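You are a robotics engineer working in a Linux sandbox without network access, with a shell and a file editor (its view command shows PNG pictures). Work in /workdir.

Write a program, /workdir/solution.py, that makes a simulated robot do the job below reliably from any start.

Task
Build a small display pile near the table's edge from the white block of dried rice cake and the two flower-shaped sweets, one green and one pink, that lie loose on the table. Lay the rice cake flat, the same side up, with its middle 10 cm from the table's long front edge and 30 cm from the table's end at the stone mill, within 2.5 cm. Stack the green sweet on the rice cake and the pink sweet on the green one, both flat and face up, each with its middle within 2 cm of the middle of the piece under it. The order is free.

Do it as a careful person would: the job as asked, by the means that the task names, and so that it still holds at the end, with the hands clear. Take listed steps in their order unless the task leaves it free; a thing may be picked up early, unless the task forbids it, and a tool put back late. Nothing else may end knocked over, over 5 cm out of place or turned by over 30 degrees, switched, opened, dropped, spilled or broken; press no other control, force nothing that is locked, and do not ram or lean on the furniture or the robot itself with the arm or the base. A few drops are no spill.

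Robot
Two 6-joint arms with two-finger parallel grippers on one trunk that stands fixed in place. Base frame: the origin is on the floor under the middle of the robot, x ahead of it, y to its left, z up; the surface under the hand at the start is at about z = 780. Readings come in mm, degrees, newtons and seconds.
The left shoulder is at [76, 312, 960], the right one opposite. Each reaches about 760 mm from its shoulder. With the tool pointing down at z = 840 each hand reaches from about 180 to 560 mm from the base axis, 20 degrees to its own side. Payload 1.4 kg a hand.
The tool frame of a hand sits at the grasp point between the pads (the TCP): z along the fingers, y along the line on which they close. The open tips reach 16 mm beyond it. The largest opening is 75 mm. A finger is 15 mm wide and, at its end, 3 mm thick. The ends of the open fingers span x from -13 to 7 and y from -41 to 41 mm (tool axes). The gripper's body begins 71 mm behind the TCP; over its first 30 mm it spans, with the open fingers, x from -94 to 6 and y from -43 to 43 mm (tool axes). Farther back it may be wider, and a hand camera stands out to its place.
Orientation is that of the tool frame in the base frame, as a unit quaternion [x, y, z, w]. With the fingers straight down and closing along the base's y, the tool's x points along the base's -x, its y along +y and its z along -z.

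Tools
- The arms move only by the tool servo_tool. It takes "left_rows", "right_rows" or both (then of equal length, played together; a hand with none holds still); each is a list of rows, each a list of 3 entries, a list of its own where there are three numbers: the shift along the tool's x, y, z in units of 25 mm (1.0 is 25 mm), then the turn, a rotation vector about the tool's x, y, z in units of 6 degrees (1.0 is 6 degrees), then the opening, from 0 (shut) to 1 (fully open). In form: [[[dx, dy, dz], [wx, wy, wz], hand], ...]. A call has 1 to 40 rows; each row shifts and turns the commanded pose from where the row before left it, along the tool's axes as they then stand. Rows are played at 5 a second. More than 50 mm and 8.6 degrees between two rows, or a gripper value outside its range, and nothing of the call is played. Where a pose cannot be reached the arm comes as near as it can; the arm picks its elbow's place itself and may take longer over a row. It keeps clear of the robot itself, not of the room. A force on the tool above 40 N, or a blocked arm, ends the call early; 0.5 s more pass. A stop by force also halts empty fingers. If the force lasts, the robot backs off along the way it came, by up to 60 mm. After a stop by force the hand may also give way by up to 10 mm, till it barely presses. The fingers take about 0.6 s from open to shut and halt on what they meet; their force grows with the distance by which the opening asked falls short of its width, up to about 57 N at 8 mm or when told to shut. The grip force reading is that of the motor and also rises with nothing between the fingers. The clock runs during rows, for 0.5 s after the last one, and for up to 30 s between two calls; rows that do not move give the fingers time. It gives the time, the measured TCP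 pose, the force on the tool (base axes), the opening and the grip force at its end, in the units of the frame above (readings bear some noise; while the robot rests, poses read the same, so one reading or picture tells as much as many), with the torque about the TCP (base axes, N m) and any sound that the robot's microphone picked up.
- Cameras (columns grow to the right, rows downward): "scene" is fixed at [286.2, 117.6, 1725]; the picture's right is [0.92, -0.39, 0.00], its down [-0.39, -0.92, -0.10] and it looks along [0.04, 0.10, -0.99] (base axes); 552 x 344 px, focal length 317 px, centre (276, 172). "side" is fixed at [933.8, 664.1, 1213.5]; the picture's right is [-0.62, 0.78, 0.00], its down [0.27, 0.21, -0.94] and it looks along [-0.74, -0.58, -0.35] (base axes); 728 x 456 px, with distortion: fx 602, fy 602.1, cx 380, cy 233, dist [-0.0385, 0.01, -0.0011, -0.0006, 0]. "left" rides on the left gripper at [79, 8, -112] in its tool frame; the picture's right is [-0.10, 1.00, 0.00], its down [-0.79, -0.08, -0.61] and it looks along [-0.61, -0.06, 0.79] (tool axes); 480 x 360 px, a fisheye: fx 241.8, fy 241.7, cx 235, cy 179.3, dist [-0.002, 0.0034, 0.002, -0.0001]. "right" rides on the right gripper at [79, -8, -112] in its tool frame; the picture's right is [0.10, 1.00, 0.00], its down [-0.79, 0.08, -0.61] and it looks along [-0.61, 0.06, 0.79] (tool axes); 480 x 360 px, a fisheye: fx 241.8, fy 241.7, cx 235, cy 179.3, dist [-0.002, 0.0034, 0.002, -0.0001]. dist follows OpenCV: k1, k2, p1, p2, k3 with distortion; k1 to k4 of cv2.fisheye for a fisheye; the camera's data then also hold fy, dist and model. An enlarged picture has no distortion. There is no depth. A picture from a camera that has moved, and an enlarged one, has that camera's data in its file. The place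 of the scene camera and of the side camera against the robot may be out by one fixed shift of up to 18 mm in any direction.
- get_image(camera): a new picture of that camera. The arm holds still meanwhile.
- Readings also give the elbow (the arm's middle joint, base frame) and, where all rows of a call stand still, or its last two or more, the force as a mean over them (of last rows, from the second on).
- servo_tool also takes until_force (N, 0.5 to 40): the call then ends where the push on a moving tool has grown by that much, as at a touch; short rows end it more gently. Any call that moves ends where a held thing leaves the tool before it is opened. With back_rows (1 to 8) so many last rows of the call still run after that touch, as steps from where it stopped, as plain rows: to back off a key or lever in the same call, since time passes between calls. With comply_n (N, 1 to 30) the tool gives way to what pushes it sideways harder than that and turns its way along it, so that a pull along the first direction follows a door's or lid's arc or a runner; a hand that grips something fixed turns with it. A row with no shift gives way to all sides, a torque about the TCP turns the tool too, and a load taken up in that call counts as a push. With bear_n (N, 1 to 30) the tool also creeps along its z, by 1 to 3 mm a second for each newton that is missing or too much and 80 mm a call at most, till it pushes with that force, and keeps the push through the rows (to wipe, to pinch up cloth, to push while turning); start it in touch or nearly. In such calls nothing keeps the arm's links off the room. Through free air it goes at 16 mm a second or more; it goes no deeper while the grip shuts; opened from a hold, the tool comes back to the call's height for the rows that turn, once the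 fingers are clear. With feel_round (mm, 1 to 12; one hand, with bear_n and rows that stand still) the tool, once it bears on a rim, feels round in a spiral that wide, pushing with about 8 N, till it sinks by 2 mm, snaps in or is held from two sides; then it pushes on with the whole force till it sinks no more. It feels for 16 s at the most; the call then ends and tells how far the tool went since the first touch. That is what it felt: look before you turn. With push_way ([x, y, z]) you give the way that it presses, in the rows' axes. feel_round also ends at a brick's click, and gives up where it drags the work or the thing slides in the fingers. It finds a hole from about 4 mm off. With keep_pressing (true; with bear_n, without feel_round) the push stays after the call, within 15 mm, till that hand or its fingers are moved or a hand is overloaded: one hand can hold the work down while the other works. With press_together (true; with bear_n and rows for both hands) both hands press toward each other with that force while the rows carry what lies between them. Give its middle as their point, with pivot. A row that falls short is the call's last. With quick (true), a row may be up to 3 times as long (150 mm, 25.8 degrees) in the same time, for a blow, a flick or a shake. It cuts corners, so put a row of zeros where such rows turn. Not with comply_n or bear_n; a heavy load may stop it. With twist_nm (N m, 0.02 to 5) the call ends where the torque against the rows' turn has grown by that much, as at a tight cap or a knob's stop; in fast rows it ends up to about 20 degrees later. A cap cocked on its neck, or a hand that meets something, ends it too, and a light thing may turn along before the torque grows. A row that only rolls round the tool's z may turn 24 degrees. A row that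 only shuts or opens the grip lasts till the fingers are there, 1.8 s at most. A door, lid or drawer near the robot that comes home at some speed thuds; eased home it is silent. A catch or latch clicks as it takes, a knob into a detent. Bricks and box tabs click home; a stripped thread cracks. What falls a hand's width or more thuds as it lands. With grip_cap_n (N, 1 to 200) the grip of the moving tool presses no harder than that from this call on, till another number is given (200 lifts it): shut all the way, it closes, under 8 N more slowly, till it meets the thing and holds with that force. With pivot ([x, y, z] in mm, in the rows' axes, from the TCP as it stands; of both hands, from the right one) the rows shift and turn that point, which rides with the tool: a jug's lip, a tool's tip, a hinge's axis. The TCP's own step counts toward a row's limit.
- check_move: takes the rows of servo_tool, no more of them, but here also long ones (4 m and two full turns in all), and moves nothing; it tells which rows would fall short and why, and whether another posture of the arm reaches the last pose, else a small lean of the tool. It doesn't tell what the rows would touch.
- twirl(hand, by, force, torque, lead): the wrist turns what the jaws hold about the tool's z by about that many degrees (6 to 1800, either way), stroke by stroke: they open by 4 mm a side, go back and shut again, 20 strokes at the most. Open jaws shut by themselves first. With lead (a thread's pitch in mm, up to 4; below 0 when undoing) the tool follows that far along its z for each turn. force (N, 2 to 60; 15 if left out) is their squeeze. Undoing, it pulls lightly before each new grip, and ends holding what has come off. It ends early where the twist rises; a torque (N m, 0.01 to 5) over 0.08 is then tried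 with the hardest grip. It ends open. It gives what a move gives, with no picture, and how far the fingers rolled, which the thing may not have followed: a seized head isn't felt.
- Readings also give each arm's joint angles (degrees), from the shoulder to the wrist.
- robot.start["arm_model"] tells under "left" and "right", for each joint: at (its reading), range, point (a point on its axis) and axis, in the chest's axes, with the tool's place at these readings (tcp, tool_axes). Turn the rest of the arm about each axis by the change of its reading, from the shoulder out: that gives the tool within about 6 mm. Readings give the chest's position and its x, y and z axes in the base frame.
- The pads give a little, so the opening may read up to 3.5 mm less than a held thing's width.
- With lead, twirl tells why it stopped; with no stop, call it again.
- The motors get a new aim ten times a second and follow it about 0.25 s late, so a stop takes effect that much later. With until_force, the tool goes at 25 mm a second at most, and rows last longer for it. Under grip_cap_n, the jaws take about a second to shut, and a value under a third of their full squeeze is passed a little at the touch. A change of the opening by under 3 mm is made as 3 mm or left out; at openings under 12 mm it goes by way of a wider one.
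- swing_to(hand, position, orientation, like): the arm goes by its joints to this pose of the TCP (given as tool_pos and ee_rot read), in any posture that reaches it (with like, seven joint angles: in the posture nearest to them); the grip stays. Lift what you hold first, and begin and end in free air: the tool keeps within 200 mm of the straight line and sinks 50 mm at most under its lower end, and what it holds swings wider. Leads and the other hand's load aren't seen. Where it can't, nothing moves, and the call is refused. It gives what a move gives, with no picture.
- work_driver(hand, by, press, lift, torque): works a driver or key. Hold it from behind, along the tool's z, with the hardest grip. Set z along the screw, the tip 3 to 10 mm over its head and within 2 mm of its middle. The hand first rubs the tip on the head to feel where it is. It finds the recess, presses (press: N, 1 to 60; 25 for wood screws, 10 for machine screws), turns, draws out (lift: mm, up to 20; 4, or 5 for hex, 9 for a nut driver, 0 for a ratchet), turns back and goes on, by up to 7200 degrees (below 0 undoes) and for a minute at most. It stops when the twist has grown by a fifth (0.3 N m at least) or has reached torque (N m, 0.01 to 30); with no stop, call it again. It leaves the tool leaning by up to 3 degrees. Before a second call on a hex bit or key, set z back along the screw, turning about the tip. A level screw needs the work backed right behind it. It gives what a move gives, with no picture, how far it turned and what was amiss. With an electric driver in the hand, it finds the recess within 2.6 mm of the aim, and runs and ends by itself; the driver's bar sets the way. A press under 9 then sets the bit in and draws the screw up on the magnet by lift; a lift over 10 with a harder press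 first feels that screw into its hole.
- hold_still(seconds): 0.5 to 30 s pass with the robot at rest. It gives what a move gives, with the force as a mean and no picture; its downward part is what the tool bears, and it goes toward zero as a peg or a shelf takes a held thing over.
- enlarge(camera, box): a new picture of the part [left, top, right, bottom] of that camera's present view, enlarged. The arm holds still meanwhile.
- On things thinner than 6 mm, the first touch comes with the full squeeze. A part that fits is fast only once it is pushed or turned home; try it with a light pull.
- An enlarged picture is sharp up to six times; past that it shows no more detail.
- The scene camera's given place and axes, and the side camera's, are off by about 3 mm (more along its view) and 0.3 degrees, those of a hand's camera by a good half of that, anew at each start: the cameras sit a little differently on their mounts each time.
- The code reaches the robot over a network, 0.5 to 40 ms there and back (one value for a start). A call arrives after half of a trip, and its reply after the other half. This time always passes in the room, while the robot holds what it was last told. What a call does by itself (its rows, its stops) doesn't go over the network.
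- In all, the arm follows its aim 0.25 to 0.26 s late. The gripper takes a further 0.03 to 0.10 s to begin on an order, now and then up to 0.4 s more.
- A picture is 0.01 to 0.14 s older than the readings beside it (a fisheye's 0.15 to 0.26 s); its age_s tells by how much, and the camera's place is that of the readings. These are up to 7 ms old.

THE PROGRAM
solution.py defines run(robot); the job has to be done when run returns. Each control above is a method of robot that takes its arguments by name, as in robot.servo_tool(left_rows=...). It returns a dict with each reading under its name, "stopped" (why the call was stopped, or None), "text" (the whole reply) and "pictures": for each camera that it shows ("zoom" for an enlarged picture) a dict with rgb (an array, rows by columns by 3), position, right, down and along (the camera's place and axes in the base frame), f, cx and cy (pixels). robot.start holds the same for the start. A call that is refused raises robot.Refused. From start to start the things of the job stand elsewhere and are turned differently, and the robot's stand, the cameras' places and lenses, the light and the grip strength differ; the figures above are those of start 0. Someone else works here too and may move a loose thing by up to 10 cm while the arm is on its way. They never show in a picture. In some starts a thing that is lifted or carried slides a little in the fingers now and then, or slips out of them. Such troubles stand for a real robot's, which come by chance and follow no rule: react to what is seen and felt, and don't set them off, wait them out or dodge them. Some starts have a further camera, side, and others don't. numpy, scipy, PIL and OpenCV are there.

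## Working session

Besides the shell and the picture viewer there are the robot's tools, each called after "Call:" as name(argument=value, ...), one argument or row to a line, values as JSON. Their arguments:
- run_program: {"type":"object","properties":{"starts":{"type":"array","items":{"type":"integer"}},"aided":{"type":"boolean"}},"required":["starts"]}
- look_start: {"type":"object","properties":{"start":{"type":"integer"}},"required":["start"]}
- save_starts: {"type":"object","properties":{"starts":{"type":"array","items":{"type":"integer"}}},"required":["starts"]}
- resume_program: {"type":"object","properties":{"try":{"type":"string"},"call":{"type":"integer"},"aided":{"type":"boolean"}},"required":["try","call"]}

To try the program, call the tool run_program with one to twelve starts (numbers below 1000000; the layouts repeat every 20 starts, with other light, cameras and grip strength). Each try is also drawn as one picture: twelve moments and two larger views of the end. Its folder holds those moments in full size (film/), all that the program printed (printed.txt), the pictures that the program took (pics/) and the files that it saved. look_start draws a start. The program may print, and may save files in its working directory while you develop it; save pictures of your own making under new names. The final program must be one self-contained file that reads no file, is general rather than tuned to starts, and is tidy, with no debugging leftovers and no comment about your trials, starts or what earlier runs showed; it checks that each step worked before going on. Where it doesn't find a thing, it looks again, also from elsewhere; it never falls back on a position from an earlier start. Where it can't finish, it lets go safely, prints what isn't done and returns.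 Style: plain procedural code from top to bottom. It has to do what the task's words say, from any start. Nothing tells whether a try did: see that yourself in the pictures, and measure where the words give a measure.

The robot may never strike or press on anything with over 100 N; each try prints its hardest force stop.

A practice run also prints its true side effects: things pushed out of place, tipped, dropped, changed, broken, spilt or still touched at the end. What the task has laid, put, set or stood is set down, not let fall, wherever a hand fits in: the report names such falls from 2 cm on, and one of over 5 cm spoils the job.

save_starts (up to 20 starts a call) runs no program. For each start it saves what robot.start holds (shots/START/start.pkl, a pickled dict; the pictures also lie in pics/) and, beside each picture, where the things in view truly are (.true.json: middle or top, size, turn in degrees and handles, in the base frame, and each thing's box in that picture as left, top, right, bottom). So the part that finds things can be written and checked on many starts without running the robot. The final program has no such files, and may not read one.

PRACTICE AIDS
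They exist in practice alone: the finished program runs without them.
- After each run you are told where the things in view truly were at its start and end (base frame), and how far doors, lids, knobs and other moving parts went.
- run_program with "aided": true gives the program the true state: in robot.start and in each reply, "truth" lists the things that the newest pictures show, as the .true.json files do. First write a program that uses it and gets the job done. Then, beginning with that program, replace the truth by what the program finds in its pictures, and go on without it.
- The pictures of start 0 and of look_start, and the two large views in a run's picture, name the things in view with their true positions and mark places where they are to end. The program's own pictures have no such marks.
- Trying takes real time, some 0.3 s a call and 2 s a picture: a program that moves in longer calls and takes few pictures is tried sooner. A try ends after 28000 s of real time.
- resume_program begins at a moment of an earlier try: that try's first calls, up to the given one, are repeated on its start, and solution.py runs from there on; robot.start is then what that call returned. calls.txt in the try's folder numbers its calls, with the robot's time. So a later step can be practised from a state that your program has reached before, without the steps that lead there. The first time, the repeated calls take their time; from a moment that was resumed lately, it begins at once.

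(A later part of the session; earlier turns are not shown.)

Call:
run_program(
  starts=[4000,4001,4002,4003,4004,4005,4006,4007,4008,4009,4010,4011],
)

```text
start 4000: the program ran to its end; ended at 138 s after 120 calls; force stops 0; side effects: none; picture: runs/042_start4000/film.png
truly, at the start (base frame, mm): dried rice cake middle [491.0, 127.0, 787.0], turned 112.0 degrees; table front strip top [460.0, 380.0, 780.0], turned -90.0 degrees; pressed sugar sweet middle [529.0, -61.0, 786.0], turned 80.0 degrees; pressed sugar sweet middle [505.0, 36.0, 786.0], turned 40.0 degrees; tin lid middle [680.0, -70.0, 859.0], turned -98.0 degrees; tin lid middle [680.0, -280.0, 859.0], turned -98.0 degrees; soybean tin middle [680.0, -70.0, 822.0], turned -98.0 degrees; wooden paddle middle [625.0, 382.0, 784.0], turned -86.0 degrees; soybean flour tin middle [680.0, -280.0, 822.0], turned -98.0 degrees
truly, at the end (base frame, mm): dried rice cake middle [426.0, -71.0, 787.0], turned 44.0 degrees; table front strip top [460.0, 380.0, 780.0], turned -90.0 degrees; pressed sugar sweet middle [424.0, -69.0, 801.0], turned 52.0 degrees; pressed sugar sweet middle [424.0, -71.0, 814.0], turned -12.0 degrees; wooden paddle middle [625.0, 382.0, 784.0], turned -86.0 degrees
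truly, parts that move: kitchen timer dial turns from 0 (shut) to 355 (open) degrees: 0 at the start, 0 to 0 on the way, 0 at the end; induction plate heat dial turns from 210 (shut) to 0 (open) degrees: 210 at the start, 210 to 210 on the way, 210 at the end
The pile is built.

start 4001: the program ran to its end; ended at 156 s after 142 calls; force stops 0; side effects: none; picture: runs/042_start4001/film.png
truly, at the start (base frame, mm): dried rice cake middle [337.0, 60.0, 787.0], turned 106.0 degrees; table front strip top [410.0, 280.0, 780.0], turned -90.0 degrees; pressed sugar sweet middle [474.0, -27.0, 786.0], turned -83.0 degrees; pressed sugar sweet middle [343.0, -20.0, 786.0], turned -137.0 degrees; teaspoon middle [565.0, 80.0, 787.0], turned -84.0 degrees; tin lid middle [630.0, -170.0, 859.0], turned -98.0 degrees; soybean tin middle [630.0, -170.0, 822.0], turned -98.0 degrees; wooden paddle middle [575.0, 282.0, 784.0], turned -86.0 degrees; tin lid middle [630.0, -380.0, 859.0], turned -98.0 degrees; kitchen timer middle [660.0, 190.0, 797.0], turned -90.0 degrees; soybean flour tin middle [630.0, -380.0, 822.0], turned -98.0 degrees
truly, at the end (base frame, mm): dried rice cake middle [369.0, -168.0, 787.0], turned 101.0 degrees; table front strip top [410.0, 280.0, 780.0], turned -90.0 degrees; pressed sugar sweet middle [370.0, -169.0, 801.0], turned -98.0 degrees; pressed sugar sweet middle [369.0, -168.0, 814.0], turned -171.0 degrees; tin lid middle [630.0, -380.0, 859.0], turned -98.0 degrees; soybean flour tin middle [630.0, -380.0, 822.0], turned -98.0 degrees; tin lid middle [655.0, 360.0, 859.0], turned -98.0 degrees; matcha tin middle [655.0, 360.0, 822.0], turned -98.0 degrees
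The pile is built.

start 4002: the program ran to its end; ended at 134 s after 127 calls; force stops 0; side effects: none; picture: runs/042_start4002/film.png
truly, at the start (base frame, mm): dried rice cake middle [336.0, 22.0, 787.0], turned 90.0 degrees; table front strip top [460.0, 330.0, 780.0], turned -90.0 degrees; pressed sugar sweet middle [555.0, -95.0, 786.0], turned -13.0 degrees; pressed sugar sweet middle [437.0, -12.0, 786.0], turned 162.0 degrees; teaspoon middle [615.0, 130.0, 787.0], turned -84.0 degrees; tin lid middle [680.0, -330.0, 859.0], turned -98.0 degrees; tin lid middle [680.0, -120.0, 859.0], turned -98.0 degrees; soybean flour tin middle [680.0, -330.0, 822.0], turned -98.0 degrees; soybean tin middle [680.0, -120.0, 822.0], turned -98.0 degrees; wooden paddle middle [625.0, 332.0, 784.0], turned -86.0 degrees; kitchen timer dial middle [710.0, 240.0, 828.0], turned to 0.0 degrees (shut 0.0, open 355.0); kitchen timer middle [710.0, 240.0, 797.0], turned -90.0 degrees
truly, at the end (base frame, mm): dried rice cake middle [421.0, -122.0, 787.0], turned 104.0 degrees; table front strip top [460.0, 330.0, 780.0], turned -90.0 degrees; pressed sugar sweet middle [426.0, -122.0, 801.0], turned -23.0 degrees; pressed sugar sweet middle [428.0, -121.0, 814.0], turned 120.0 degrees; kitchen scale tare button middle [682.0, 510.0, 799.0], slid to -0.0 (shut 0.0, open 2.0)
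truly, parts that move: kitchen timer dial turns from 0 (shut) to 355 (open) degrees: 0 at the start, 0 to 0 on the way, 0 at the end; kitchen scale tare button slides from 0 (shut) to 2 (open) mm: -0 at the start, -0 to -0 on the way, -0 at the end; induction plate heat dial turns from 210 (shut) to 0 (open) degrees: 210 at the start, 210 to 210 on the way, 210 at the end
The pile is built.

start 4003: the program ran to its end; ended at 147 s after 132 calls; force stops 0; side effects: none; picture: runs/042_start4003/film.png
truly, at the start (base frame, mm): dried rice cake middle [521.0, 207.0, 787.0], turned -140.0 degrees; table front strip top [460.0, 380.0, 780.0], turned -90.0 degrees; pressed sugar sweet middle [552.0, 53.0, 786.0], turned -15.0 degrees; pressed sugar sweet middle [340.0, 149.0, 786.0], turned -179.0 degrees; tin lid middle [680.0, -70.0, 859.0], turned -98.0 degrees; wooden paddle middle [625.0, 382.0, 784.0], turned -86.0 degrees
truly, at the end (base frame, mm): dried rice cake middle [413.0, -76.0, 787.0], turned -113.0 degrees; table front strip top [460.0, 380.0, 780.0], turned -90.0 degrees; pressed sugar sweet middle [415.0, -78.0, 801.0], turned -46.0 degrees; pressed sugar sweet middle [414.0, -76.0, 814.0], turned 135.0 degrees; wooden paddle middle [625.0, 382.0, 784.0], turned -86.0 degrees
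truly, parts that move: kitchen timer dial turns from 0 (shut) to 355 (open) degrees: 0 at the start, 0 to 0 on the way, 0 at the end; induction plate heat dial turns from 210 (shut) to 0 (open) degrees: 210 at the start, 210 to 210 on the way, 210 at the end
The pile is built.

start 4004: the program ran to its end; ended at 154 s after 137 calls; force stops 0; side effects: none; picture: runs/042_start4004/film.png
truly, at the start (base frame, mm): dried rice cake middle [360.0, 138.0, 787.0], turned 80.0 degrees; table front strip top [410.0, 280.0, 780.0], turned -90.0 degrees; pressed sugar sweet middle [502.0, -26.0, 786.0], turned 49.0 degrees; pressed sugar sweet middle [386.0, -37.0, 786.0], turned -138.0 degrees; tin lid middle [630.0, -170.0, 859.0], turned -98.0 degrees; soybean tin middle [630.0, -170.0, 822.0], turned -98.0 degrees; tin lid middle [630.0, -380.0, 859.0], turned -98.0 degrees; soybean flour tin middle [630.0, -380.0, 822.0], turned -98.0 degrees; teaspoon middle [565.0, 80.0, 787.0], turned -84.0 degrees; wooden paddle middle [575.0, 282.0, 784.0], turned -86.0 degrees; kitchen timer dial middle [660.0, 190.0, 828.0], turned to 0.0 degrees (shut 0.0, open 355.0)
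truly, at the end (base frame, mm): dried rice cake middle [370.0, -157.0, 787.0], turned 100.0 degrees; table front strip top [410.0, 280.0, 780.0], turned -90.0 degrees; pressed sugar sweet middle [373.0, -155.0, 801.0], turned 13.0 degrees; pressed sugar sweet middle [370.0, -155.0, 814.0], turned -169.0 degrees; tin lid middle [630.0, -380.0, 859.0], turned -98.0 degrees; soybean flour tin middle [630.0, -380.0, 822.0], turned -98.0 degrees; wooden paddle middle [575.0, 282.0, 784.0], turned -86.0 degrees
truly, parts that move: kitchen timer dial turns from 0 (shut) to 355 (open) degrees: 0 at the start, 0 to 0 on the way, 0 at the end; induction plate heat dial turns from 210 (shut) to 0 (open) degrees: 210 at the start, 210 to 210 on the way, 210 at the end
The pile is built.

start 4005: the program ran to its end; ended at 264 s after 239 calls; force stops 0; side effects: none; picture: runs/042_start4005/film.png
truly, at the start (base frame, mm): dried rice cake middle [317.0, 81.0, 787.0], turned -128.0 degrees; table front strip top [360.0, 280.0, 780.0], turned -90.0 degrees; pressed sugar sweet middle [418.0, 31.0, 786.0], turned -58.0 degrees; pressed sugar sweet middle [387.0, -108.0, 786.0], turned 152.0 degrees; tin lid middle [580.0, -170.0, 859.0], turned -98.0 degrees; soybean tin middle [580.0, -170.0, 822.0], turned -98.0 degrees; tin lid middle [580.0, -380.0, 859.0], turned -98.0 degrees; teaspoon middle [515.0, 80.0, 787.0], turned -84.0 degrees; soybean flour tin middle [580.0, -380.0, 822.0], turned -98.0 degrees; wooden paddle middle [525.0, 282.0, 784.0], turned -86.0 degrees; kitchen timer dial middle [610.0, 190.0, 828.0], turned to 0.0 degrees (shut 0.0, open 355.0); kitchen timer middle [610.0, 190.0, 797.0], turned -90.0 degrees;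 small dish middle [708.0, -280.0, 792.0], turned -90.0 degrees; induction plate heat dial middle [689.0, 40.0, 817.0], turned to 210.0 degrees (shut 210.0, open 0.0)
truly, at the end (base frame, mm): dried rice cake middle [321.0, -161.0, 787.0], turned 104.0 degrees; table front strip top [360.0, 280.0, 780.0], turned -90.0 degrees; pressed sugar sweet middle [320.0, -163.0, 801.0], turned -94.0 degrees; pressed sugar sweet middle [321.0, -163.0, 814.0], turned -166.0 degrees; tin lid middle [580.0, -380.0, 859.0], turned -98.0 degrees; kitchen scale tare button middle [582.0, 460.0, 799.0], slid to -0.0 (shut 0.0, open 2.0); soybean flour tin middle [580.0, -380.0, 822.0], turned -98.0 degrees; tin lid middle [605.0, 360.0, 859.0], turned -98.0 degrees; matcha tin middle [605.0, 360.0, 822.0], turned -98.0 degrees; wooden paddle middle [525.0, 282.0, 784.0], turned -86.0 degrees; kitchen scale middle [665.0, 520.0, 789.0], turned -87.0 degrees
truly, parts that move: kitchen timer dial turns from 0 (shut) to 355 (open) degrees: 0 at the start, 0 to 0 on the way, 0 at the end; induction plate heat dial turns from 210 (shut) to 0 (open) degrees: 210 at the start, 210 to 210 on the way, 210 at the end; kitchen scale tare button slides from 0 (shut) to 2 (open) mm: -0 at the start, -0 to -0 on the way, -0 at the end
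The pile is built.

start 4006: the program ran to its end; ended at 227 s after 200 calls; force stops 0; side effects: none; picture: runs/042_start4006/film.png
truly, at the start (base frame, mm): dried rice cake middle [369.0, 133.0, 787.0], turned 164.0 degrees; table front strip top [360.0, 330.0, 780.0], turned -90.0 degrees; pressed sugar sweet middle [440.0, 2.0, 786.0], turned -163.0 degrees; pressed sugar sweet middle [320.0, -49.0, 786.0], turned -178.0 degrees; tin lid middle [580.0, -120.0, 859.0], turned -98.0 degrees; soybean tin middle [580.0, -120.0, 822.0], turned -98.0 degrees; tin lid middle [580.0, -330.0, 859.0], turned -98.0 degrees; teaspoon middle [515.0, 130.0, 787.0], turned -84.0 degrees; soybean flour tin middle [580.0, -330.0, 822.0], turned -98.0 degrees; wooden paddle middle [525.0, 332.0, 784.0], turned -86.0 degrees; kitchen timer dial middle [610.0, 240.0, 828.0], turned to 0.0 degrees (shut 0.0, open 355.0); kitchen timer middle [610.0, 240.0, 797.0], turned -90.0 degrees; small dish middle [708.0, -230.0, 792.0], turned -90.0 degrees; tin lid middle [605.0, 410.0, 859.0], turned -98.0 degrees; induction plate heat dial middle [689.0, 90.0, 817.0], turned to 210.0 degrees (shut 210.0, open 0.0); matcha tin middle [605.0, 410.0, 822.0], turned -98.0 degrees
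truly, at the end (base frame, mm): dried rice cake middle [318.0, -113.0, 787.0], turned 109.0 degrees; table front strip top [360.0, 330.0, 780.0], turned -90.0 degrees; pressed sugar sweet middle [319.0, -117.0, 801.0], turned 158.0 degrees; pressed sugar sweet middle [320.0, -117.0, 814.0], turned 162.0 degrees; kitchen scale tare button middle [582.0, 510.0, 799.0], slid to -0.0 (shut 0.0, open 2.0); tin lid middle [605.0, 410.0, 859.0], turned -98.0 degrees; tin lid middle [580.0, -330.0, 859.0], turned -98.0 degrees; wooden paddle middle [525.0, 332.0, 784.0], turned -86.0 degrees; matcha tin middle [605.0, 410.0, 822.0], turned -98.0 degrees; soybean flour tin middle [580.0, -330.0, 822.0], turned -98.0 degrees; kitchen scale middle [665.0, 570.0, 789.0], turned -87.0 degrees
truly, parts that move: kitchen timer dial turns from 0 (shut) to 355 (open) degrees: 0 at the start, 0 to 0 on the way, 0 at the end; induction plate heat dial turns from 210 (shut) to 0 (open) degrees: 210 at the start, 210 to 210 on the way, 210 at the end; kitchen scale tare button slides from 0 (shut) to 2 (open) mm: -0 at the start, -0 to -0 on the way, -0 at the end
The pile is built.

start 4007: the program ran to its end; ended at 215 s after 185 calls; force stops 0; side effects: none; picture: runs/042_start4007/film.png
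truly, at the start (base frame, mm): dried rice cake middle [422.0, 169.0, 787.0], turned -13.0 degrees; table front strip top [410.0, 330.0, 780.0], turned -90.0 degrees; pressed sugar sweet middle [483.0, -12.0, 786.0], turned 142.0 degrees; pressed sugar sweet middle [460.0, 49.0, 786.0], turned -28.0 degrees; teaspoon middle [565.0, 130.0, 787.0], turned -84.0 degrees; wooden paddle middle [575.0, 332.0, 784.0], turned -86.0 degrees; kitchen timer dial middle [660.0, 240.0, 828.0], turned to 0.0 degrees (shut 0.0, open 355.0); kitchen timer middle [660.0, 240.0, 797.0], turned -90.0 degrees; tin lid middle [630.0, -120.0, 859.0], turned -98.0 degrees; matcha tin middle [655.0, 410.0, 822.0], turned -98.0 degrees; induction plate heat dial middle [739.0, 90.0, 817.0], turned to 210.0 degrees (shut 210.0, open 0.0); soybean tin middle [630.0, -120.0, 822.0], turned -98.0 degrees
truly, at the end (base frame, mm): dried rice cake middle [370.0, -119.0, 787.0], turned 34.0 degrees; table front strip top [410.0, 330.0, 780.0], turned -90.0 degrees; pressed sugar sweet middle [368.0, -119.0, 801.0], turned 121.0 degrees; pressed sugar sweet middle [372.0, -120.0, 814.0], turned -59.0 degrees; kitchen scale tare button middle [632.0, 510.0, 799.0], slid to -0.0 (shut 0.0, open 2.0); tin lid middle [630.0, -330.0, 859.0], turned -98.0 degrees; wooden paddle middle [575.0, 332.0, 784.0], turned -86.0 degrees; soybean flour tin middle [630.0, -330.0, 822.0], turned -98.0 degrees; matcha tin middle [655.0, 410.0, 822.0], turned -98.0 degrees
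truly, parts that move: kitchen timer dial turns from 0 (shut) to 355 (open) degrees: 0 at the start, 0 to 0 on the way, 0 at the end; induction plate heat dial turns from 210 (shut) to 0 (open) degrees: 210 at the start, 210 to 210 on the way, 210 at the end; kitchen scale tare button slides from 0 (shut) to 2 (open) mm: -0 at the start, -0 to -0 on the way, -0 at the end
The pile is built.

start 4008: the program ran to its end; ended at 190 s after 159 calls; force stops 0; side effects: none; picture: runs/042_start4008/film.png
truly, at the start (base frame, mm): dried rice cake middle [293.0, 203.0, 787.0], turned -71.0 degrees; table front strip top [360.0, 380.0, 780.0], turned -90.0 degrees; pressed sugar sweet middle [427.0, 69.0, 786.0], turned 169.0 degrees; pressed sugar sweet middle [279.0, 2.0, 786.0], turned -119.0 degrees; teaspoon middle [515.0, 180.0, 787.0], turned -84.0 degrees; tin lid middle [580.0, -70.0, 859.0], turned -98.0 degrees; soybean tin middle [580.0, -70.0, 822.0], turned -98.0 degrees; wooden paddle middle [525.0, 382.0, 784.0], turned -86.0 degrees; kitchen timer dial middle [610.0, 290.0, 828.0], turned to 0.0 degrees (shut 0.0, open 355.0); tin lid middle [580.0, -280.0, 859.0], turned -98.0 degrees; kitchen timer middle [610.0, 290.0, 797.0], turned -90.0 degrees; soybean flour tin middle [580.0, -280.0, 822.0], turned -98.0 degrees; induction plate heat dial middle [689.0, 140.0, 817.0], turned to 210.0 degrees (shut 210.0, open 0.0)
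truly, at the end (base frame, mm): dried rice cake middle [319.0, -66.0, 787.0], turned -146.0 degrees; table front strip top [360.0, 380.0, 780.0], turned -90.0 degrees; pressed sugar sweet middle [317.0, -61.0, 801.0], turned 161.0 degrees; pressed sugar sweet middle [318.0, -62.0, 814.0], turned -159.0 degrees; tin lid middle [605.0, 460.0, 859.0], turned -98.0 degrees; kitchen scale tare button middle [582.0, 560.0, 799.0], slid to -0.0 (shut 0.0, open 2.0); wooden paddle middle [525.0, 382.0, 784.0], turned -86.0 degrees; matcha tin middle [605.0, 460.0, 822.0], turned -98.0 degrees; tin lid middle [580.0, -280.0, 859.0], turned -98.0 degrees; soybean flour tin middle [580.0, -280.0, 822.0], turned -98.0 degrees
truly, parts that move: kitchen timer dial turns from 0 (shut) to 355 (open) degrees: 0 at the start, 0 to 0 on the way, 0 at the end; induction plate heat dial turns from 210 (shut) to 0 (open) degrees: 210 at the start, 210 to 210 on the way, 210 at the end; kitchen scale tare button slides from 0 (shut) to 2 (open) mm: -0 at the start, -0 to -0 on the way, -0 at the end
The pile is built.

start 4009: the program ran to its end; ended at 137 s after 116 calls; force stops 0; side effects: none; picture: runs/042_start4009/film.png
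truly, at the start (base frame, mm): dried rice cake middle [391.0, 187.0, 787.0], turned 42.0 degrees; table front strip top [460.0, 330.0, 780.0], turned -90.0 degrees; pressed sugar sweet middle [550.0, 99.0, 786.0], turned -121.0 degrees; pressed sugar sweet middle [366.0, 88.0, 786.0], turned 117.0 degrees; teaspoon middle [615.0, 130.0, 787.0], turned -84.0 degrees; wooden paddle middle [625.0, 332.0, 784.0], turned -86.0 degrees; kitchen timer dial middle [710.0, 240.0, 828.0], turned to 0.0 degrees (shut 0.0, open 355.0); kitchen timer middle [710.0, 240.0, 797.0], turned -90.0 degrees; tin lid middle [680.0, -120.0, 859.0], turned -98.0 degrees; tin lid middle [705.0, 410.0, 859.0], turned -98.0 degrees; soybean tin middle [680.0, -120.0, 822.0], turned -98.0 degrees; matcha tin middle [705.0, 410.0, 822.0], turned -98.0 degrees
truly, at the end (base frame, mm): dried rice cake middle [417.0, -116.0, 787.0], turned 41.0 degrees; table front strip top [460.0, 330.0, 780.0], turned -90.0 degrees; pressed sugar sweet middle [416.0, -117.0, 801.0], turned -158.0 degrees; pressed sugar sweet middle [418.0, -116.0, 814.0], turned 83.0 degrees
truly, parts that move: kitchen timer dial turns from 0 (shut) to 355 (open) degrees: 0 at the start, 0 to 0 on the way, 0 at the end; kitchen scale tare button slides from 0 (shut) to 2 (open) mm: -0 at the start, -0 to -0 on the way, -0 at the end; induction plate heat dial turns from 210 (shut) to 0 (open) degrees: 210 at the start, 210 to 210 on the way, 210 at the end
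The pile is built.

start 4010: the program ran to its end; ended at 209 s after 189 calls; force stops 0; side effects: none; picture: runs/042_start4010/film.png
truly, at the start (base frame, mm): dried rice cake middle [260.0, 99.0, 787.0], turned -34.0 degrees; table front strip top [360.0, 330.0, 780.0], turned -90.0 degrees; pressed sugar sweet middle [375.0, -5.0, 786.0], turned 86.0 degrees; pressed sugar sweet middle [248.0, 20.0, 786.0], turned 172.0 degrees; teaspoon middle [515.0, 130.0, 787.0], turned -84.0 degrees; wooden paddle middle [525.0, 332.0, 784.0], turned -86.0 degrees; kitchen timer dial middle [610.0, 240.0, 828.0], turned to 0.0 degrees (shut 0.0, open 355.0); kitchen timer middle [610.0, 240.0, 797.0], turned -90.0 degrees; tin lid middle [580.0, -120.0, 859.0], turned -98.0 degrees; soybean tin middle [580.0, -120.0, 822.0], turned -98.0 degrees; tin lid middle [580.0, -330.0, 859.0], turned -98.0 degrees; tin lid middle [605.0, 410.0, 859.0], turned -98.0 degrees; induction plate heat dial middle [689.0, 90.0, 817.0], turned to 210.0 degrees (shut 210.0, open 0.0); matcha tin middle [605.0, 410.0, 822.0], turned -98.0 degrees; soybean flour tin middle [580.0, -330.0, 822.0], turned -98.0 degrees; kitchen scale tare button middle [582.0, 510.0, 799.0], slid to -0.0 (shut 0.0, open 2.0)
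truly, at the end (base frame, mm): dried rice cake middle [322.0, -112.0, 787.0], turned -72.0 degrees; table front strip top [360.0, 330.0, 780.0], turned -90.0 degrees; pressed sugar sweet middle [324.0, -109.0, 801.0], turned 51.0 degrees; pressed sugar sweet middle [320.0, -108.0, 814.0], turned 159.0 degrees; kitchen scale tare button middle [582.0, 510.0, 799.0], slid to -0.0 (shut 0.0, open 2.0); tin lid middle [605.0, 410.0, 859.0], turned -98.0 degrees; tin lid middle [580.0, -330.0, 859.0], turned -98.0 degrees; wooden paddle middle [525.0, 332.0, 784.0], turned -86.0 degrees; matcha tin middle [605.0, 410.0, 822.0], turned -98.0 degrees; soybean flour tin middle [580.0, -330.0, 822.0], turned -98.0 degrees; kitchen scale middle [665.0, 570.0, 789.0], turned -87.0 degrees
truly, parts that move: kitchen timer dial turns from 0 (shut) to 355 (open) degrees: 0 at the start, 0 to 0 on the way, 0 at the end; induction plate heat dial turns from 210 (shut) to 0 (open) degrees: 210 at the start, 210 to 210 on the way, 210 at the end; kitchen scale tare button slides from 0 (shut) to 2 (open) mm: -0 at the start, -0 to -0 on the way, -0 at the end
The pile is built.

start 4011: the program ran to its end; ended at 209 s after 186 calls; force stops 0; side effects: none; picture: runs/042_start4011/film.png
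truly, at the start (base frame, mm): dried rice cake middle [325.0, 133.0, 787.0], turned 91.0 degrees; table front strip top [360.0, 380.0, 780.0], turned -90.0 degrees; pressed sugar sweet middle [375.0, 51.0, 786.0], turned -82.0 degrees; pressed sugar sweet middle [248.0, 38.0, 786.0], turned 133.0 degrees; teaspoon middle [515.0, 180.0, 787.0], turned -84.0 degrees; tin lid middle [580.0, -70.0, 859.0], turned -98.0 degrees; wooden paddle middle [525.0, 382.0, 784.0], turned -86.0 degrees; soybean tin middle [580.0, -70.0, 822.0], turned -98.0 degrees; kitchen timer dial middle [610.0, 290.0, 828.0], turned to 0.0 degrees (shut 0.0, open 355.0); kitchen timer middle [610.0, 290.0, 797.0], turned -90.0 degrees; tin lid middle [580.0, -280.0, 859.0], turned -98.0 degrees; soybean flour tin middle [580.0, -280.0, 822.0], turned -98.0 degrees; tin lid middle [605.0, 460.0, 859.0], turned -98.0 degrees; induction plate heat dial middle [689.0, 140.0, 817.0], turned to 210.0 degrees (shut 210.0, open 0.0); matcha tin middle [605.0, 460.0, 822.0], turned -98.0 degrees; small dish middle [708.0, -180.0, 792.0], turned -90.0 degrees
truly, at the end (base frame, mm): dried rice cake middle [315.0, -73.0, 787.0], turned 37.0 degrees; table front strip top [360.0, 380.0, 780.0], turned -90.0 degrees; pressed sugar sweet middle [316.0, -73.0, 801.0], turned -125.0 degrees; pressed sugar sweet middle [313.0, -71.0, 814.0], turned 124.0 degrees; tin lid middle [605.0, 460.0, 859.0], turned -98.0 degrees; wooden paddle middle [525.0, 382.0, 784.0], turned -86.0 degrees; kitchen scale tare button middle [582.0, 561.0, 799.0], slid to -0.0 (shut 0.0, open 2.0); matcha tin middle [605.0, 460.0, 822.0], turned -98.0 degrees; tin lid middle [580.0, -280.0, 859.0], turned -98.0 degrees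; soybean flour tin middle [580.0, -280.0, 822.0], turned -98.0 degrees; kitchen timer dial middle [610.0, 290.0, 828.0], turned to 0.0 degrees (shut 0.0, open 355.0)
truly, parts that move: kitchen timer dial turns from 0 (shut) to 355 (open) degrees: 0 at the start, 0 to 0 on the way, 0 at the end; induction plate heat dial turns from 210 (shut) to 0 (open) degrees: 210 at the start, 210 to 210 on the way, 210 at the end; kitchen scale tare button slides from 0 (shut) to 2 (open) mm: -0 at the start, -0 to -0 on the way, -0 at the end
The pile is built.
```

Call:
run_program(
  starts=[4012,4013,4014,4015,4016,4017,4018,4019,4036,4037,4038,4051],
)

```text
start 4012: the program ran to its end; ended at 198 s after 173 calls; force stops 0; side effects: none; picture: runs/043_start4012/film.png
truly, at the start (base frame, mm): dried rice cake middle [419.0, 202.0, 787.0], turned -102.0 degrees; table front strip top [410.0, 330.0, 780.0], turned -90.0 degrees; pressed sugar sweet middle [533.0, 2.0, 786.0], turned 68.0 degrees; pressed sugar sweet middle [386.0, 6.0, 786.0], turned -39.0 degrees; tin lid middle [630.0, -120.0, 859.0], turned -98.0 degrees; soybean tin middle [630.0, -120.0, 822.0], turned -98.0 degrees; kitchen scale tare button middle [632.0, 510.0, 799.0], slid to -0.0 (shut 0.0, open 2.0); tin lid middle [655.0, 410.0, 859.0], turned -98.0 degrees; wooden paddle middle [575.0, 332.0, 784.0], turned -86.0 degrees; matcha tin middle [655.0, 410.0, 822.0], turned -98.0 degrees; teaspoon middle [565.0, 130.0, 787.0], turned -84.0 degrees; tin lid middle [630.0, -330.0, 859.0], turned -98.0 degrees; soybean flour tin middle [630.0, -330.0, 822.0], turned -98.0 degrees; kitchen scale middle [715.0, 570.0, 789.0], turned -87.0 degrees
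truly, at the end (base frame, mm): dried rice cake middle [376.0, -129.0, 787.0], turned -145.0 degrees; table front strip top [410.0, 330.0, 780.0], turned -90.0 degrees; pressed sugar sweet middle [375.0, -129.0, 801.0], turned 51.0 degrees; pressed sugar sweet middle [374.0, -132.0, 814.0], turned -57.0 degrees; kitchen scale tare button middle [632.0, 510.0, 799.0], slid to -0.0 (shut 0.0, open 2.0); tin lid middle [655.0, 410.0, 859.0], turned -98.0 degrees; tin lid middle [630.0, -330.0, 859.0], turned -98.0 degrees; wooden paddle middle [575.0, 332.0, 784.0], turned -86.0 degrees; matcha tin middle [655.0, 410.0, 822.0], turned -98.0 degrees; soybean flour tin middle [630.0, -330.0, 822.0], turned -98.0 degrees
truly, parts that move: kitchen scale tare button slides from 0 (shut) to 2 (open) mm: -0 at the start, -0 to -0 on the way, -0 at the end; kitchen timer dial turns from 0 (shut) to 355 (open) degrees: 0 at the start, 0 to 0 on the way, 0 at the end; induction plate heat dial turns from 210 (shut) to 0 (open) degrees: 210 at the start, 210 to 210 on the way, 210 at the end
The pile is built.

start 4013: the program ran to its end; ended at 204 s after 177 calls; force stops 0; side effects: none; picture: runs/043_start4013/film.png
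truly, at the start (base frame, mm): dried rice cake middle [420.0, 22.0, 787.0], turned 16.0 degrees; table front strip top [410.0, 330.0, 780.0], turned -90.0 degrees; pressed sugar sweet middle [500.0, -92.0, 786.0], turned -4.0 degrees; pressed sugar sweet middle [334.0, -57.0, 786.0], turned 100.0 degrees; tin lid middle [630.0, -120.0, 859.0], turned -98.0 degrees; teaspoon middle [565.0, 130.0, 787.0], turned -84.0 degrees; tin lid middle [630.0, -330.0, 859.0], turned -98.0 degrees; soybean tin middle [630.0, -120.0, 822.0], turned -98.0 degrees; soybean flour tin middle [630.0, -330.0, 822.0], turned -98.0 degrees; wooden paddle middle [575.0, 332.0, 784.0], turned -86.0 degrees; kitchen timer dial middle [660.0, 240.0, 828.0], turned to 0.0 degrees (shut 0.0, open 355.0); kitchen timer middle [660.0, 240.0, 797.0], turned -90.0 degrees; small dish middle [758.0, -230.0, 792.0], turned -90.0 degrees; induction plate heat dial middle [739.0, 90.0, 817.0], turned to 210.0 degrees (shut 210.0, open 0.0)
truly, at the end (base frame, mm): dried rice cake middle [367.0, -121.0, 787.0], turned 35.0 degrees; table front strip top [410.0, 330.0, 780.0], turned -90.0 degrees; pressed sugar sweet middle [366.0, -120.0, 801.0], turned -19.0 degrees; pressed sugar sweet middle [365.0, -121.0, 814.0], turned 53.0 degrees; kitchen scale tare button middle [632.0, 510.0, 799.0], slid to -0.0 (shut 0.0, open 2.0); tin lid middle [655.0, 410.0, 859.0], turned -98.0 degrees; tin lid middle [630.0, -330.0, 859.0], turned -98.0 degrees; wooden paddle middle [575.0, 332.0, 784.0], turned -86.0 degrees; matcha tin middle [655.0, 410.0, 822.0], turned -98.0 degrees; soybean flour tin middle [630.0, -330.0, 822.0], turned -98.0 degrees
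truly, parts that move: kitchen timer dial turns from 0 (shut) to 355 (open) degrees: 0 at the start, 0 to 0 on the way, 0 at the end; induction plate heat dial turns from 210 (shut) to 0 (open) degrees: 210 at the start, 210 to 210 on the way, 210 at the end; kitchen scale tare button slides from 0 (shut) to 2 (open) mm: -0 at the start, -0 to -0 on the way, -0 at the end
The pile is built.

start 4014: the program ran to its end; ended at 210 s after 180 calls; force stops 0; side effects: none; picture: runs/043_start4014/film.png
truly, at the start (base frame, mm): dried rice cake middle [316.0, 127.0, 787.0], turned 131.0 degrees; table front strip top [410.0, 280.0, 780.0], turned -90.0 degrees; pressed sugar sweet middle [510.0, -32.0, 786.0], turned 97.0 degrees; pressed sugar sweet middle [361.0, 27.0, 786.0], turned 79.0 degrees; teaspoon middle [565.0, 80.0, 787.0], turned -84.0 degrees; wooden paddle middle [575.0, 282.0, 784.0], turned -86.0 degrees; tin lid middle [630.0, -170.0, 859.0], turned -98.0 degrees; kitchen timer dial middle [660.0, 190.0, 828.0], turned to 0.0 degrees (shut 0.0, open 355.0); soybean tin middle [630.0, -170.0, 822.0], turned -98.0 degrees; kitchen timer middle [660.0, 190.0, 797.0], turned -90.0 degrees; tin lid middle [655.0, 360.0, 859.0], turned -98.0 degrees; tin lid middle [630.0, -380.0, 859.0], turned -98.0 degrees; matcha tin middle [655.0, 360.0, 822.0], turned -98.0 degrees
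truly, at the end (base frame, mm): dried rice cake middle [371.0, -175.0, 787.0], turned 101.0 degrees; table front strip top [410.0, 280.0, 780.0], turned -90.0 degrees; pressed sugar sweet middle [371.0, -173.0, 801.0], turned 81.0 degrees; pressed sugar sweet middle [371.0, -171.0, 814.0], turned 47.0 degrees; tin lid middle [630.0, -380.0, 859.0], turned -98.0 degrees; kitchen scale tare button middle [632.0, 460.0, 799.0], slid to -0.0 (shut 0.0, open 2.0); soybean flour tin middle [630.0, -380.0, 822.0], turned -98.0 degrees; tin lid middle [655.0, 360.0, 859.0], turned -98.0 degrees; matcha tin middle [655.0, 360.0, 822.0], turned -98.0 degrees; wooden paddle middle [575.0, 282.0, 784.0], turned -86.0 degrees
truly, parts that move: kitchen timer dial turns from 0 (shut) to 355 (open) degrees: 0 at the start, 0 to 0 on the way, 0 at the end; kitchen scale tare button slides from 0 (shut) to 2 (open) mm: -0 at the start, -0 to -0 on the way, -0 at the end; induction plate heat dial turns from 210 (shut) to 0 (open) degrees: 210 at the start, 210 to 210 on the way, 210 at the end
The pile is built.

start 4015: the program ran to its end; ended at 165 s after 143 calls; force stops 0; side effects: none; picture: runs/043_start4015/film.png
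truly, at the start (base frame, mm): dried rice cake middle [407.0, 151.0, 787.0], turned 59.0 degrees; table front strip top [360.0, 330.0, 780.0], turned -90.0 degrees; pressed sugar sweet middle [467.0, -80.0, 786.0], turned 37.0 degrees; pressed sugar sweet middle [269.0, 16.0, 786.0], turned -159.0 degrees; tin lid middle [580.0, -120.0, 859.0], turned -98.0 degrees; soybean tin middle [580.0, -120.0, 822.0], turned -98.0 degrees; tin lid middle [580.0, -330.0, 859.0], turned -98.0 degrees; soybean flour tin middle [580.0, -330.0, 822.0], turned -98.0 degrees; wooden paddle middle [525.0, 332.0, 784.0], turned -86.0 degrees; tin lid middle [605.0, 410.0, 859.0], turned -98.0 degrees; kitchen scale tare button middle [582.0, 510.0, 799.0], slid to -0.0 (shut 0.0, open 2.0); teaspoon middle [515.0, 130.0, 787.0], turned -84.0 degrees; matcha tin middle [605.0, 410.0, 822.0], turned -98.0 degrees; small dish middle [708.0, -230.0, 792.0], turned -90.0 degrees; kitchen timer dial middle [610.0, 240.0, 828.0], turned to 0.0 degrees (shut 0.0, open 355.0); kitchen timer middle [610.0, 240.0, 797.0], turned -90.0 degrees
truly, at the end (base frame, mm): dried rice cake middle [324.0, -113.0, 787.0], turned 32.0 degrees; table front strip top [360.0, 330.0, 780.0], turned -90.0 degrees; pressed sugar sweet middle [327.0, -108.0, 801.0], turned -18.0 degrees; pressed sugar sweet middle [330.0, -103.0, 814.0], turned 159.0 degrees; kitchen scale tare button middle [582.0, 510.0, 799.0], slid to -0.0 (shut 0.0, open 2.0); tin lid middle [605.0, 410.0, 859.0], turned -98.0 degrees; tin lid middle [580.0, -330.0, 859.0], turned -98.0 degrees; matcha tin middle [605.0, 410.0, 822.0], turned -98.0 degrees; wooden paddle middle [525.0, 332.0, 784.0], turned -86.0 degrees; soybean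 flour tin middle [580.0, -330.0, 822.0], turned -98.0 degrees; kitchen scale middle [665.0, 570.0, 789.0], turned -87.0 degrees
truly, parts that move: kitchen scale tare button slides from 0 (shut) to 2 (open) mm: -0 at the start, -0 to -0 on the way, -0 at the end; kitchen timer dial turns from 0 (shut) to 355 (open) degrees: 0 at the start, 0 to 0 on the way, 0 at the end; induction plate heat dial turns from 210 (shut) to 0 (open) degrees: 210 at the start, 210 to 210 on the way, 210 at the end
The pile is built.

start 4016: the program ran to its end; ended at 196 s after 177 calls; force stops 0; side effects: none; picture: runs/043_start4016/film.png
truly, at the start (base frame, mm): dried rice cake middle [403.0, 211.0, 787.0], turned 133.0 degrees; table front strip top [460.0, 330.0, 780.0], turned -90.0 degrees; pressed sugar sweet middle [472.0, 80.0, 786.0], turned 56.0 degrees; pressed sugar sweet middle [415.0, 99.0, 786.0], turned -119.0 degrees; wooden paddle middle [625.0, 332.0, 784.0], turned -86.0 degrees; teaspoon middle [615.0, 130.0, 787.0], turned -84.0 degrees; kitchen timer dial middle [710.0, 240.0, 828.0], turned to 0.0 degrees (shut 0.0, open 355.0); tin lid middle [680.0, -120.0, 859.0], turned -98.0 degrees; kitchen timer middle [710.0, 240.0, 797.0], turned -90.0 degrees; soybean tin middle [680.0, -120.0, 822.0], turned -98.0 degrees; tin lid middle [705.0, 410.0, 859.0], turned -98.0 degrees
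truly, at the end (base frame, mm): dried rice cake middle [422.0, -107.0, 787.0], turned 41.0 degrees; table front strip top [460.0, 330.0, 780.0], turned -90.0 degrees; pressed sugar sweet middle [423.0, -107.0, 801.0], turned 25.0 degrees; pressed sugar sweet middle [422.0, -107.0, 814.0], turned -166.0 degrees
truly, parts that move: kitchen timer dial turns from 0 (shut) to 355 (open) degrees: 0 at the start, 0 to 0 on the way, 0 at the end; kitchen scale tare button slides from 0 (shut) to 2 (open) mm: -0 at the start, -0 to -0 on the way, -0 at the end; induction plate heat dial turns from 210 (shut) to 0 (open) degrees: 210 at the start, 210 to 210 on the way, 210 at the end
The pile is built.

start 4017: the program ran to its end; ended at 177 s after 160 calls; force stops 0; side effects: none; picture: runs/043_start4017/film.png
truly, at the start (base frame, mm): dried rice cake middle [257.0, 144.0, 787.0], turned -81.0 degrees; table front strip top [360.0, 280.0, 780.0], turned -90.0 degrees; pressed sugar sweet middle [419.0, -1.0, 786.0], turned 132.0 degrees; pressed sugar sweet middle [277.0, 58.0, 786.0], turned -104.0 degrees; tin lid middle [580.0, -170.0, 859.0], turned -98.0 degrees; soybean tin middle [580.0, -170.0, 822.0], turned -98.0 degrees; teaspoon middle [515.0, 80.0, 787.0], turned -84.0 degrees; wooden paddle middle [525.0, 282.0, 784.0], turned -86.0 degrees; kitchen timer dial middle [610.0, 190.0, 828.0], turned to 0.0 degrees (shut 0.0, open 355.0); kitchen timer middle [610.0, 190.0, 797.0], turned -90.0 degrees; tin lid middle [580.0, -380.0, 859.0], turned -98.0 degrees; soybean flour tin middle [580.0, -380.0, 822.0], turned -98.0 degrees; tin lid middle [605.0, 360.0, 859.0], turned -98.0 degrees; matcha tin middle [605.0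, 360.0, 822.0], turned -98.0 degrees; induction plate heat dial middle [689.0, 40.0, 817.0], turned to 210.0 degrees (shut 210.0, open 0.0)
truly, at the end (base frame, mm): dried rice cake middle [316.0, -172.0, 787.0], turned -78.0 degrees; table front strip top [360.0, 280.0, 780.0], turned -90.0 degrees; pressed sugar sweet middle [319.0, -170.0, 801.0], turned 119.0 degrees; pressed sugar sweet middle [317.0, -172.0, 814.0], turned -169.0 degrees; tin lid middle [580.0, -380.0, 859.0], turned -98.0 degrees; kitchen scale tare button middle [582.0, 460.0, 799.0], slid to -0.0 (shut 0.0, open 2.0); soybean flour tin middle [580.0, -380.0, 822.0], turned -98.0 degrees; tin lid middle [605.0, 360.0, 859.0], turned -98.0 degrees; matcha tin middle [605.0, 360.0, 822.0], turned -98.0 degrees; wooden paddle middle [525.0, 282.0, 784.0], turned -86.0 degrees; kitchen scale middle [665.0, 520.0, 789.0], turned -87.0 degrees
truly, parts that move: kitchen timer dial turns from 0 (shut) to 355 (open) degrees: 0 at the start, 0 to 0 on the way, 0 at the end; induction plate heat dial turns from 210 (shut) to 0 (open) degrees: 210 at the start, 210 to 210 on the way, 210 at the end; kitchen scale tare button slides from 0 (shut) to 2 (open) mm: -0 at the start, -0 to -0 on the way, -0 at the end
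The pile is built.

start 4018: the program ran to its end; ended at 241 s after 196 calls; force stops 0; side effects: none; picture: runs/043_start4018/film.png
truly, at the start (base frame, mm): dried rice cake middle [386.0, 186.0, 787.0], turned -26.0 degrees; table front strip top [410.0, 330.0, 780.0], turned -90.0 degrees; pressed sugar sweet middle [426.0, 95.0, 786.0], turned 137.0 degrees; pressed sugar sweet middle [301.0, 87.0, 786.0], turned -114.0 degrees; teaspoon middle [565.0, 130.0, 787.0], turned -84.0 degrees; wooden paddle middle [575.0, 332.0, 784.0], turned -86.0 degrees; tin lid middle [630.0, -120.0, 859.0], turned -98.0 degrees; soybean tin middle [630.0, -120.0, 822.0], turned -98.0 degrees; kitchen timer dial middle [660.0, 240.0, 828.0], turned to 0.0 degrees (shut 0.0, open 355.0); kitchen timer middle [660.0, 240.0, 797.0], turned -90.0 degrees; tin lid middle [655.0, 410.0, 859.0], turned -98.0 degrees; matcha tin middle [655.0, 410.0, 822.0], turned -98.0 degrees; tin lid middle [630.0, -330.0, 859.0], turned -98.0 degrees; soybean flour tin middle [630.0, -330.0, 822.0], turned -98.0 degrees; induction plate heat dial middle [739.0, 90.0, 817.0], turned to 210.0 degrees (shut 210.0, open 0.0)
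truly, at the end (base frame, mm): dried rice cake middle [368.0, -119.0, 787.0], turned 35.0 degrees; table front strip top [410.0, 330.0, 780.0], turned -90.0 degrees; pressed sugar sweet middle [367.0, -119.0, 801.0], turned 128.0 degrees; pressed sugar sweet middle [366.0, -120.0, 814.0], turned -164.0 degrees; kitchen scale tare button middle [632.0, 510.0, 799.0], slid to -0.0 (shut 0.0, open 2.0); tin lid middle [655.0, 410.0, 859.0], turned -98.0 degrees; tin lid middle [630.0, -330.0, 859.0], turned -98.0 degrees; wooden paddle middle [575.0, 332.0, 784.0], turned -86.0 degrees; matcha tin middle [655.0, 410.0, 822.0], turned -98.0 degrees; soybean flour tin middle [630.0, -330.0, 822.0], turned -98.0 degrees
truly, parts that move: kitchen timer dial turns from 0 (shut) to 355 (open) degrees: 0 at the start, 0 to 0 on the way, 0 at the end; induction plate heat dial turns from 210 (shut) to 0 (open) degrees: 210 at the start, 210 to 210 on the way, 210 at the end; kitchen scale tare button slides from 0 (shut) to 2 (open) mm: -0 at the start, -0 to -0 on the way, -0 at the end
The pile is built.

start 4019: the program ran to its end; ended at 131 s after 116 calls; force stops 0; side effects: none; picture: runs/043_start4019/film.png
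truly, at the start (base frame, mm): dried rice cake middle [321.0, 224.0, 787.0], turned 19.0 degrees; table front strip top [410.0, 380.0, 780.0], turned -90.0 degrees; pressed sugar sweet middle [396.0, 31.0, 786.0], turned -104.0 degrees; pressed sugar sweet middle [316.0, 4.0, 786.0], turned -121.0 degrees; teaspoon middle [565.0, 180.0, 787.0], turned -84.0 degrees; tin lid middle [630.0, -70.0, 859.0], turned -98.0 degrees; soybean tin middle [630.0, -70.0, 822.0], turned -98.0 degrees; wooden paddle middle [575.0, 382.0, 784.0], turned -86.0 degrees; kitchen timer dial middle [660.0, 290.0, 828.0], turned to 0.0 degrees (shut 0.0, open 355.0); tin lid middle [630.0, -280.0, 859.0], turned -98.0 degrees; kitchen timer middle [660.0, 290.0, 797.0], turned -90.0 degrees; soybean flour tin middle [630.0, -280.0, 822.0], turned -98.0 degrees; tin lid middle [655.0, 460.0, 859.0], turned -98.0 degrees; matcha tin middle [655.0, 460.0, 822.0], turned -98.0 degrees; induction plate heat dial middle [739.0, 140.0, 817.0], turned to 210.0 degrees (shut 210.0, open 0.0)
truly, at the end (base frame, mm): dried rice cake middle [369.0, -71.0, 787.0], turned 39.0 degrees; table front strip top [410.0, 380.0, 780.0], turned -90.0 degrees; pressed sugar sweet middle [367.0, -70.0, 801.0], turned -127.0 degrees; pressed sugar sweet middle [369.0, -68.0, 814.0], turned -162.0 degrees; wooden paddle middle [575.0, 382.0, 784.0], turned -86.0 degrees; kitchen scale tare button middle [632.0, 561.0, 799.0], slid to -0.0 (shut 0.0, open 2.0); tin lid middle [630.0, -280.0, 859.0], turned -98.0 degrees
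truly, parts that move: kitchen timer dial turns from 0 (shut) to 355 (open) degrees: 0 at the start, 0 to 0 on the way, 0 at the end; induction plate heat dial turns from 210 (shut) to 0 (open) degrees: 210 at the start, 210 to 210 on the way, 210 at the end; kitchen scale tare button slides from 0 (shut) to 2 (open) mm: -0 at the start, -0 to -0 on the way, -0 at the end
The pile is built.

start 4036: the program ran to its end; ended at 142 s after 125 calls; force stops 0; side effects: none; picture: runs/043_start4036/film.png
truly, at the start (base frame, mm): dried rice cake middle [403.0, 211.0, 787.0], turned 133.0 degrees; table front strip top [460.0, 330.0, 780.0], turned -90.0 degrees; pressed sugar sweet middle [472.0, 80.0, 786.0], turned 56.0 degrees; pressed sugar sweet middle [415.0, 99.0, 786.0], turned -119.0 degrees; teaspoon middle [615.0, 130.0, 787.0], turned -84.0 degrees; wooden paddle middle [625.0, 332.0, 784.0], turned -86.0 degrees; tin lid middle [680.0, -120.0, 859.0], turned -98.0 degrees; kitchen timer dial middle [710.0, 240.0, 828.0], turned to 0.0 degrees (shut 0.0, open 355.0); soybean tin middle [680.0, -120.0, 822.0], turned -98.0 degrees; kitchen timer middle [710.0, 240.0, 797.0], turned -90.0 degrees; tin lid middle [705.0, 410.0, 859.0], turned -98.0 degrees; tin lid middle [680.0, -330.0, 859.0], turned -98.0 degrees; matcha tin middle [705.0, 410.0, 822.0], turned -98.0 degrees; soybean flour tin middle [680.0, -330.0, 822.0], turned -98.0 degrees
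truly, at the end (base frame, mm): dried rice cake middle [427.0, -119.0, 787.0], turned 38.0 degrees; table front strip top [460.0, 330.0, 780.0], turned -90.0 degrees; pressed sugar sweet middle [429.0, -117.0, 801.0], turned 15.0 degrees; pressed sugar sweet middle [427.0, -117.0, 814.0], turned -168.0 degrees
truly, parts that move: kitchen timer dial turns from 0 (shut) to 355 (open) degrees: 0 at the start, 0 to 0 on the way, 0 at the end; kitchen scale tare button slides from 0 (shut) to 2 (open) mm: -0 at the start, -0 to -0 on the way, -0 at the end; induction plate heat dial turns from 210 (shut) to 0 (open) degrees: 210 at the start, 210 to 210 on the way, 210 at the end
The pile is built.

start 4037: the program ran to its end; ended at 163 s after 146 calls; force stops 0; side effects: none; picture: runs/043_start4037/film.png
truly, at the start (base frame, mm): dried rice cake middle [257.0, 144.0, 787.0], turned -81.0 degrees; table front strip top [360.0, 280.0, 780.0], turned -90.0 degrees; pressed sugar sweet middle [419.0, -1.0, 786.0], turned 132.0 degrees; pressed sugar sweet middle [277.0, 58.0, 786.0], turned -104.0 degrees; tin lid middle [580.0, -170.0, 859.0], turned -98.0 degrees; soybean tin middle [580.0, -170.0, 822.0], turned -98.0 degrees; teaspoon middle [515.0, 80.0, 787.0], turned -84.0 degrees; wooden paddle middle [525.0, 282.0, 784.0], turned -86.0 degrees; kitchen timer dial middle [610.0, 190.0, 828.0], turned to 0.0 degrees (shut 0.0, open 355.0); kitchen timer middle [610.0, 190.0, 797.0], turned -90.0 degrees; tin lid middle [580.0, -380.0, 859.0], turned -98.0 degrees; tin lid middle [605.0, 360.0, 859.0], turned -98.0 degrees; soybean flour tin middle [580.0, -380.0, 822.0], turned -98.0 degrees; matcha tin middle [605.0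, 360.0, 822.0], turned -98.0 degrees
truly, at the end (base frame, mm): dried rice cake middle [316.0, -164.0, 787.0], turned -76.0 degrees; table front strip top [360.0, 280.0, 780.0], turned -90.0 degrees; pressed sugar sweet middle [316.0, -162.0, 801.0], turned 123.0 degrees; pressed sugar sweet middle [317.0, -162.0, 814.0], turned -164.0 degrees; tin lid middle [580.0, -380.0, 859.0], turned -98.0 degrees; kitchen scale tare button middle [582.0, 460.0, 799.0], slid to -0.0 (shut 0.0, open 2.0); soybean flour tin middle [580.0, -380.0, 822.0], turned -98.0 degrees; tin lid middle [605.0, 360.0, 859.0], turned -98.0 degrees; matcha tin middle [605.0, 360.0, 822.0], turned -98.0 degrees; wooden paddle middle [525.0, 282.0, 784.0], turned -86.0 degrees; kitchen scale middle [665.0, 520.0, 789.0], turned -87.0 degrees
truly, parts that move: kitchen timer dial turns from 0 (shut) to 355 (open) degrees: 0 at the start, 0 to 0 on the way, 0 at the end; kitchen scale tare button slides from 0 (shut) to 2 (open) mm: -0 at the start, -0 to -0 on the way, -0 at the end; induction plate heat dial turns from 210 (shut) to 0 (open) degrees: 210 at the start, 210 to 210 on the way, 210 at the end
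The pile is built.

start 4038: the program ran to its end; ended at 225 s after 186 calls; force stops 0; side effects: none; picture: runs/043_start4038/film.png
truly, at the start (base frame, mm): dried rice cake middle [386.0, 186.0, 787.0], turned -26.0 degrees; table front strip top [410.0, 330.0, 780.0], turned -90.0 degrees; pressed sugar sweet middle [426.0, 95.0, 786.0], turned 137.0 degrees; pressed sugar sweet middle [301.0, 87.0, 786.0], turned -114.0 degrees; teaspoon middle [565.0, 130.0, 787.0], turned -84.0 degrees; tin lid middle [630.0, -120.0, 859.0], turned -98.0 degrees; soybean tin middle [630.0, -120.0, 822.0], turned -98.0 degrees
truly, at the end (base frame, mm): dried rice cake middle [366.0, -118.0, 787.0], turned -144.0 degrees; table front strip top [410.0, 330.0, 780.0], turned -90.0 degrees; pressed sugar sweet middle [369.0, -117.0, 801.0], turned 127.0 degrees; pressed sugar sweet middle [368.0, -116.0, 814.0], turned -129.0 degrees; tin lid middle [655.0, 410.0, 859.0], turned -98.0 degrees; tin lid middle [630.0, -330.0, 859.0], turned -98.0 degrees; wooden paddle middle [575.0, 332.0, 784.0], turned -86.0 degrees; matcha tin middle [655.0, 410.0, 822.0], turned -98.0 degrees; soybean flour tin middle [630.0, -330.0, 822.0], turned -98.0 degrees
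truly, parts that move: induction plate heat dial turns from 210 (shut) to 0 (open) degrees: 210 at the start, 210 to 210 on the way, 210 at the end; kitchen timer dial turns from 0 (shut) to 355 (open) degrees: 0 at the start, 0 to 0 on the way, 0 at the end
The pile is built.

start 4051: the program ran to its end; ended at 135 s after 121 calls; force stops 0; side effects: none; picture: runs/043_start4051/film.png
truly, at the start (base frame, mm): dried rice cake middle [325.0, 133.0, 787.0], turned 91.0 degrees; table front strip top [360.0, 380.0, 780.0], turned -90.0 degrees; pressed sugar sweet middle [375.0, 51.0, 786.0], turned -82.0 degrees; pressed sugar sweet middle [248.0, 38.0, 786.0], turned 133.0 degrees; teaspoon middle [515.0, 180.0, 787.0], turned -84.0 degrees; tin lid middle [580.0, -70.0, 859.0], turned -98.0 degrees; wooden paddle middle [525.0, 382.0, 784.0], turned -86.0 degrees; soybean tin middle [580.0, -70.0, 822.0], turned -98.0 degrees; kitchen timer dial middle [610.0, 290.0, 828.0], turned to 0.0 degrees (shut 0.0, open 355.0); kitchen timer middle [610.0, 290.0, 797.0], turned -90.0 degrees; tin lid middle [580.0, -280.0, 859.0], turned -98.0 degrees; soybean flour tin middle [580.0, -280.0, 822.0], turned -98.0 degrees; induction plate heat dial middle [689.0, 140.0, 817.0], turned to 210.0 degrees (shut 210.0, open 0.0)
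truly, at the end (base frame, mm): dried rice cake middle [318.0, -79.0, 787.0], turned 38.0 degrees; table front strip top [360.0, 380.0, 780.0], turned -90.0 degrees; pressed sugar sweet middle [314.0, -78.0, 801.0], turned -125.0 degrees; pressed sugar sweet middle [309.0, -75.0, 814.0], turned 125.0 degrees; tin lid middle [605.0, 460.0, 859.0], turned -98.0 degrees; kitchen scale tare button middle [582.0, 560.0, 799.0], slid to -0.0 (shut 0.0, open 2.0); wooden paddle middle [525.0, 382.0, 784.0], turned -86.0 degrees; matcha tin middle [605.0, 460.0, 822.0], turned -98.0 degrees; tin lid middle [580.0, -280.0, 859.0], turned -98.0 degrees; soybean flour tin middle [580.0, -280.0, 822.0], turned -98.0 degrees; kitchen timer dial middle [610.0, 290.0, 828.0], turned to 0.0 degrees (shut 0.0, open 355.0)
truly, parts that move: kitchen timer dial turns from 0 (shut) to 355 (open) degrees: 0 at the start, 0 to 0 on the way, 0 at the end; induction plate heat dial turns from 210 (shut) to 0 (open) degrees: 210 at the start, 210 to 210 on the way, 210 at the end; kitchen scale tare button slides from 0 (shut) to 2 (open) mm: -0 at the start, -0 to -0 on the way, -0 at the end
The pile is built.
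```

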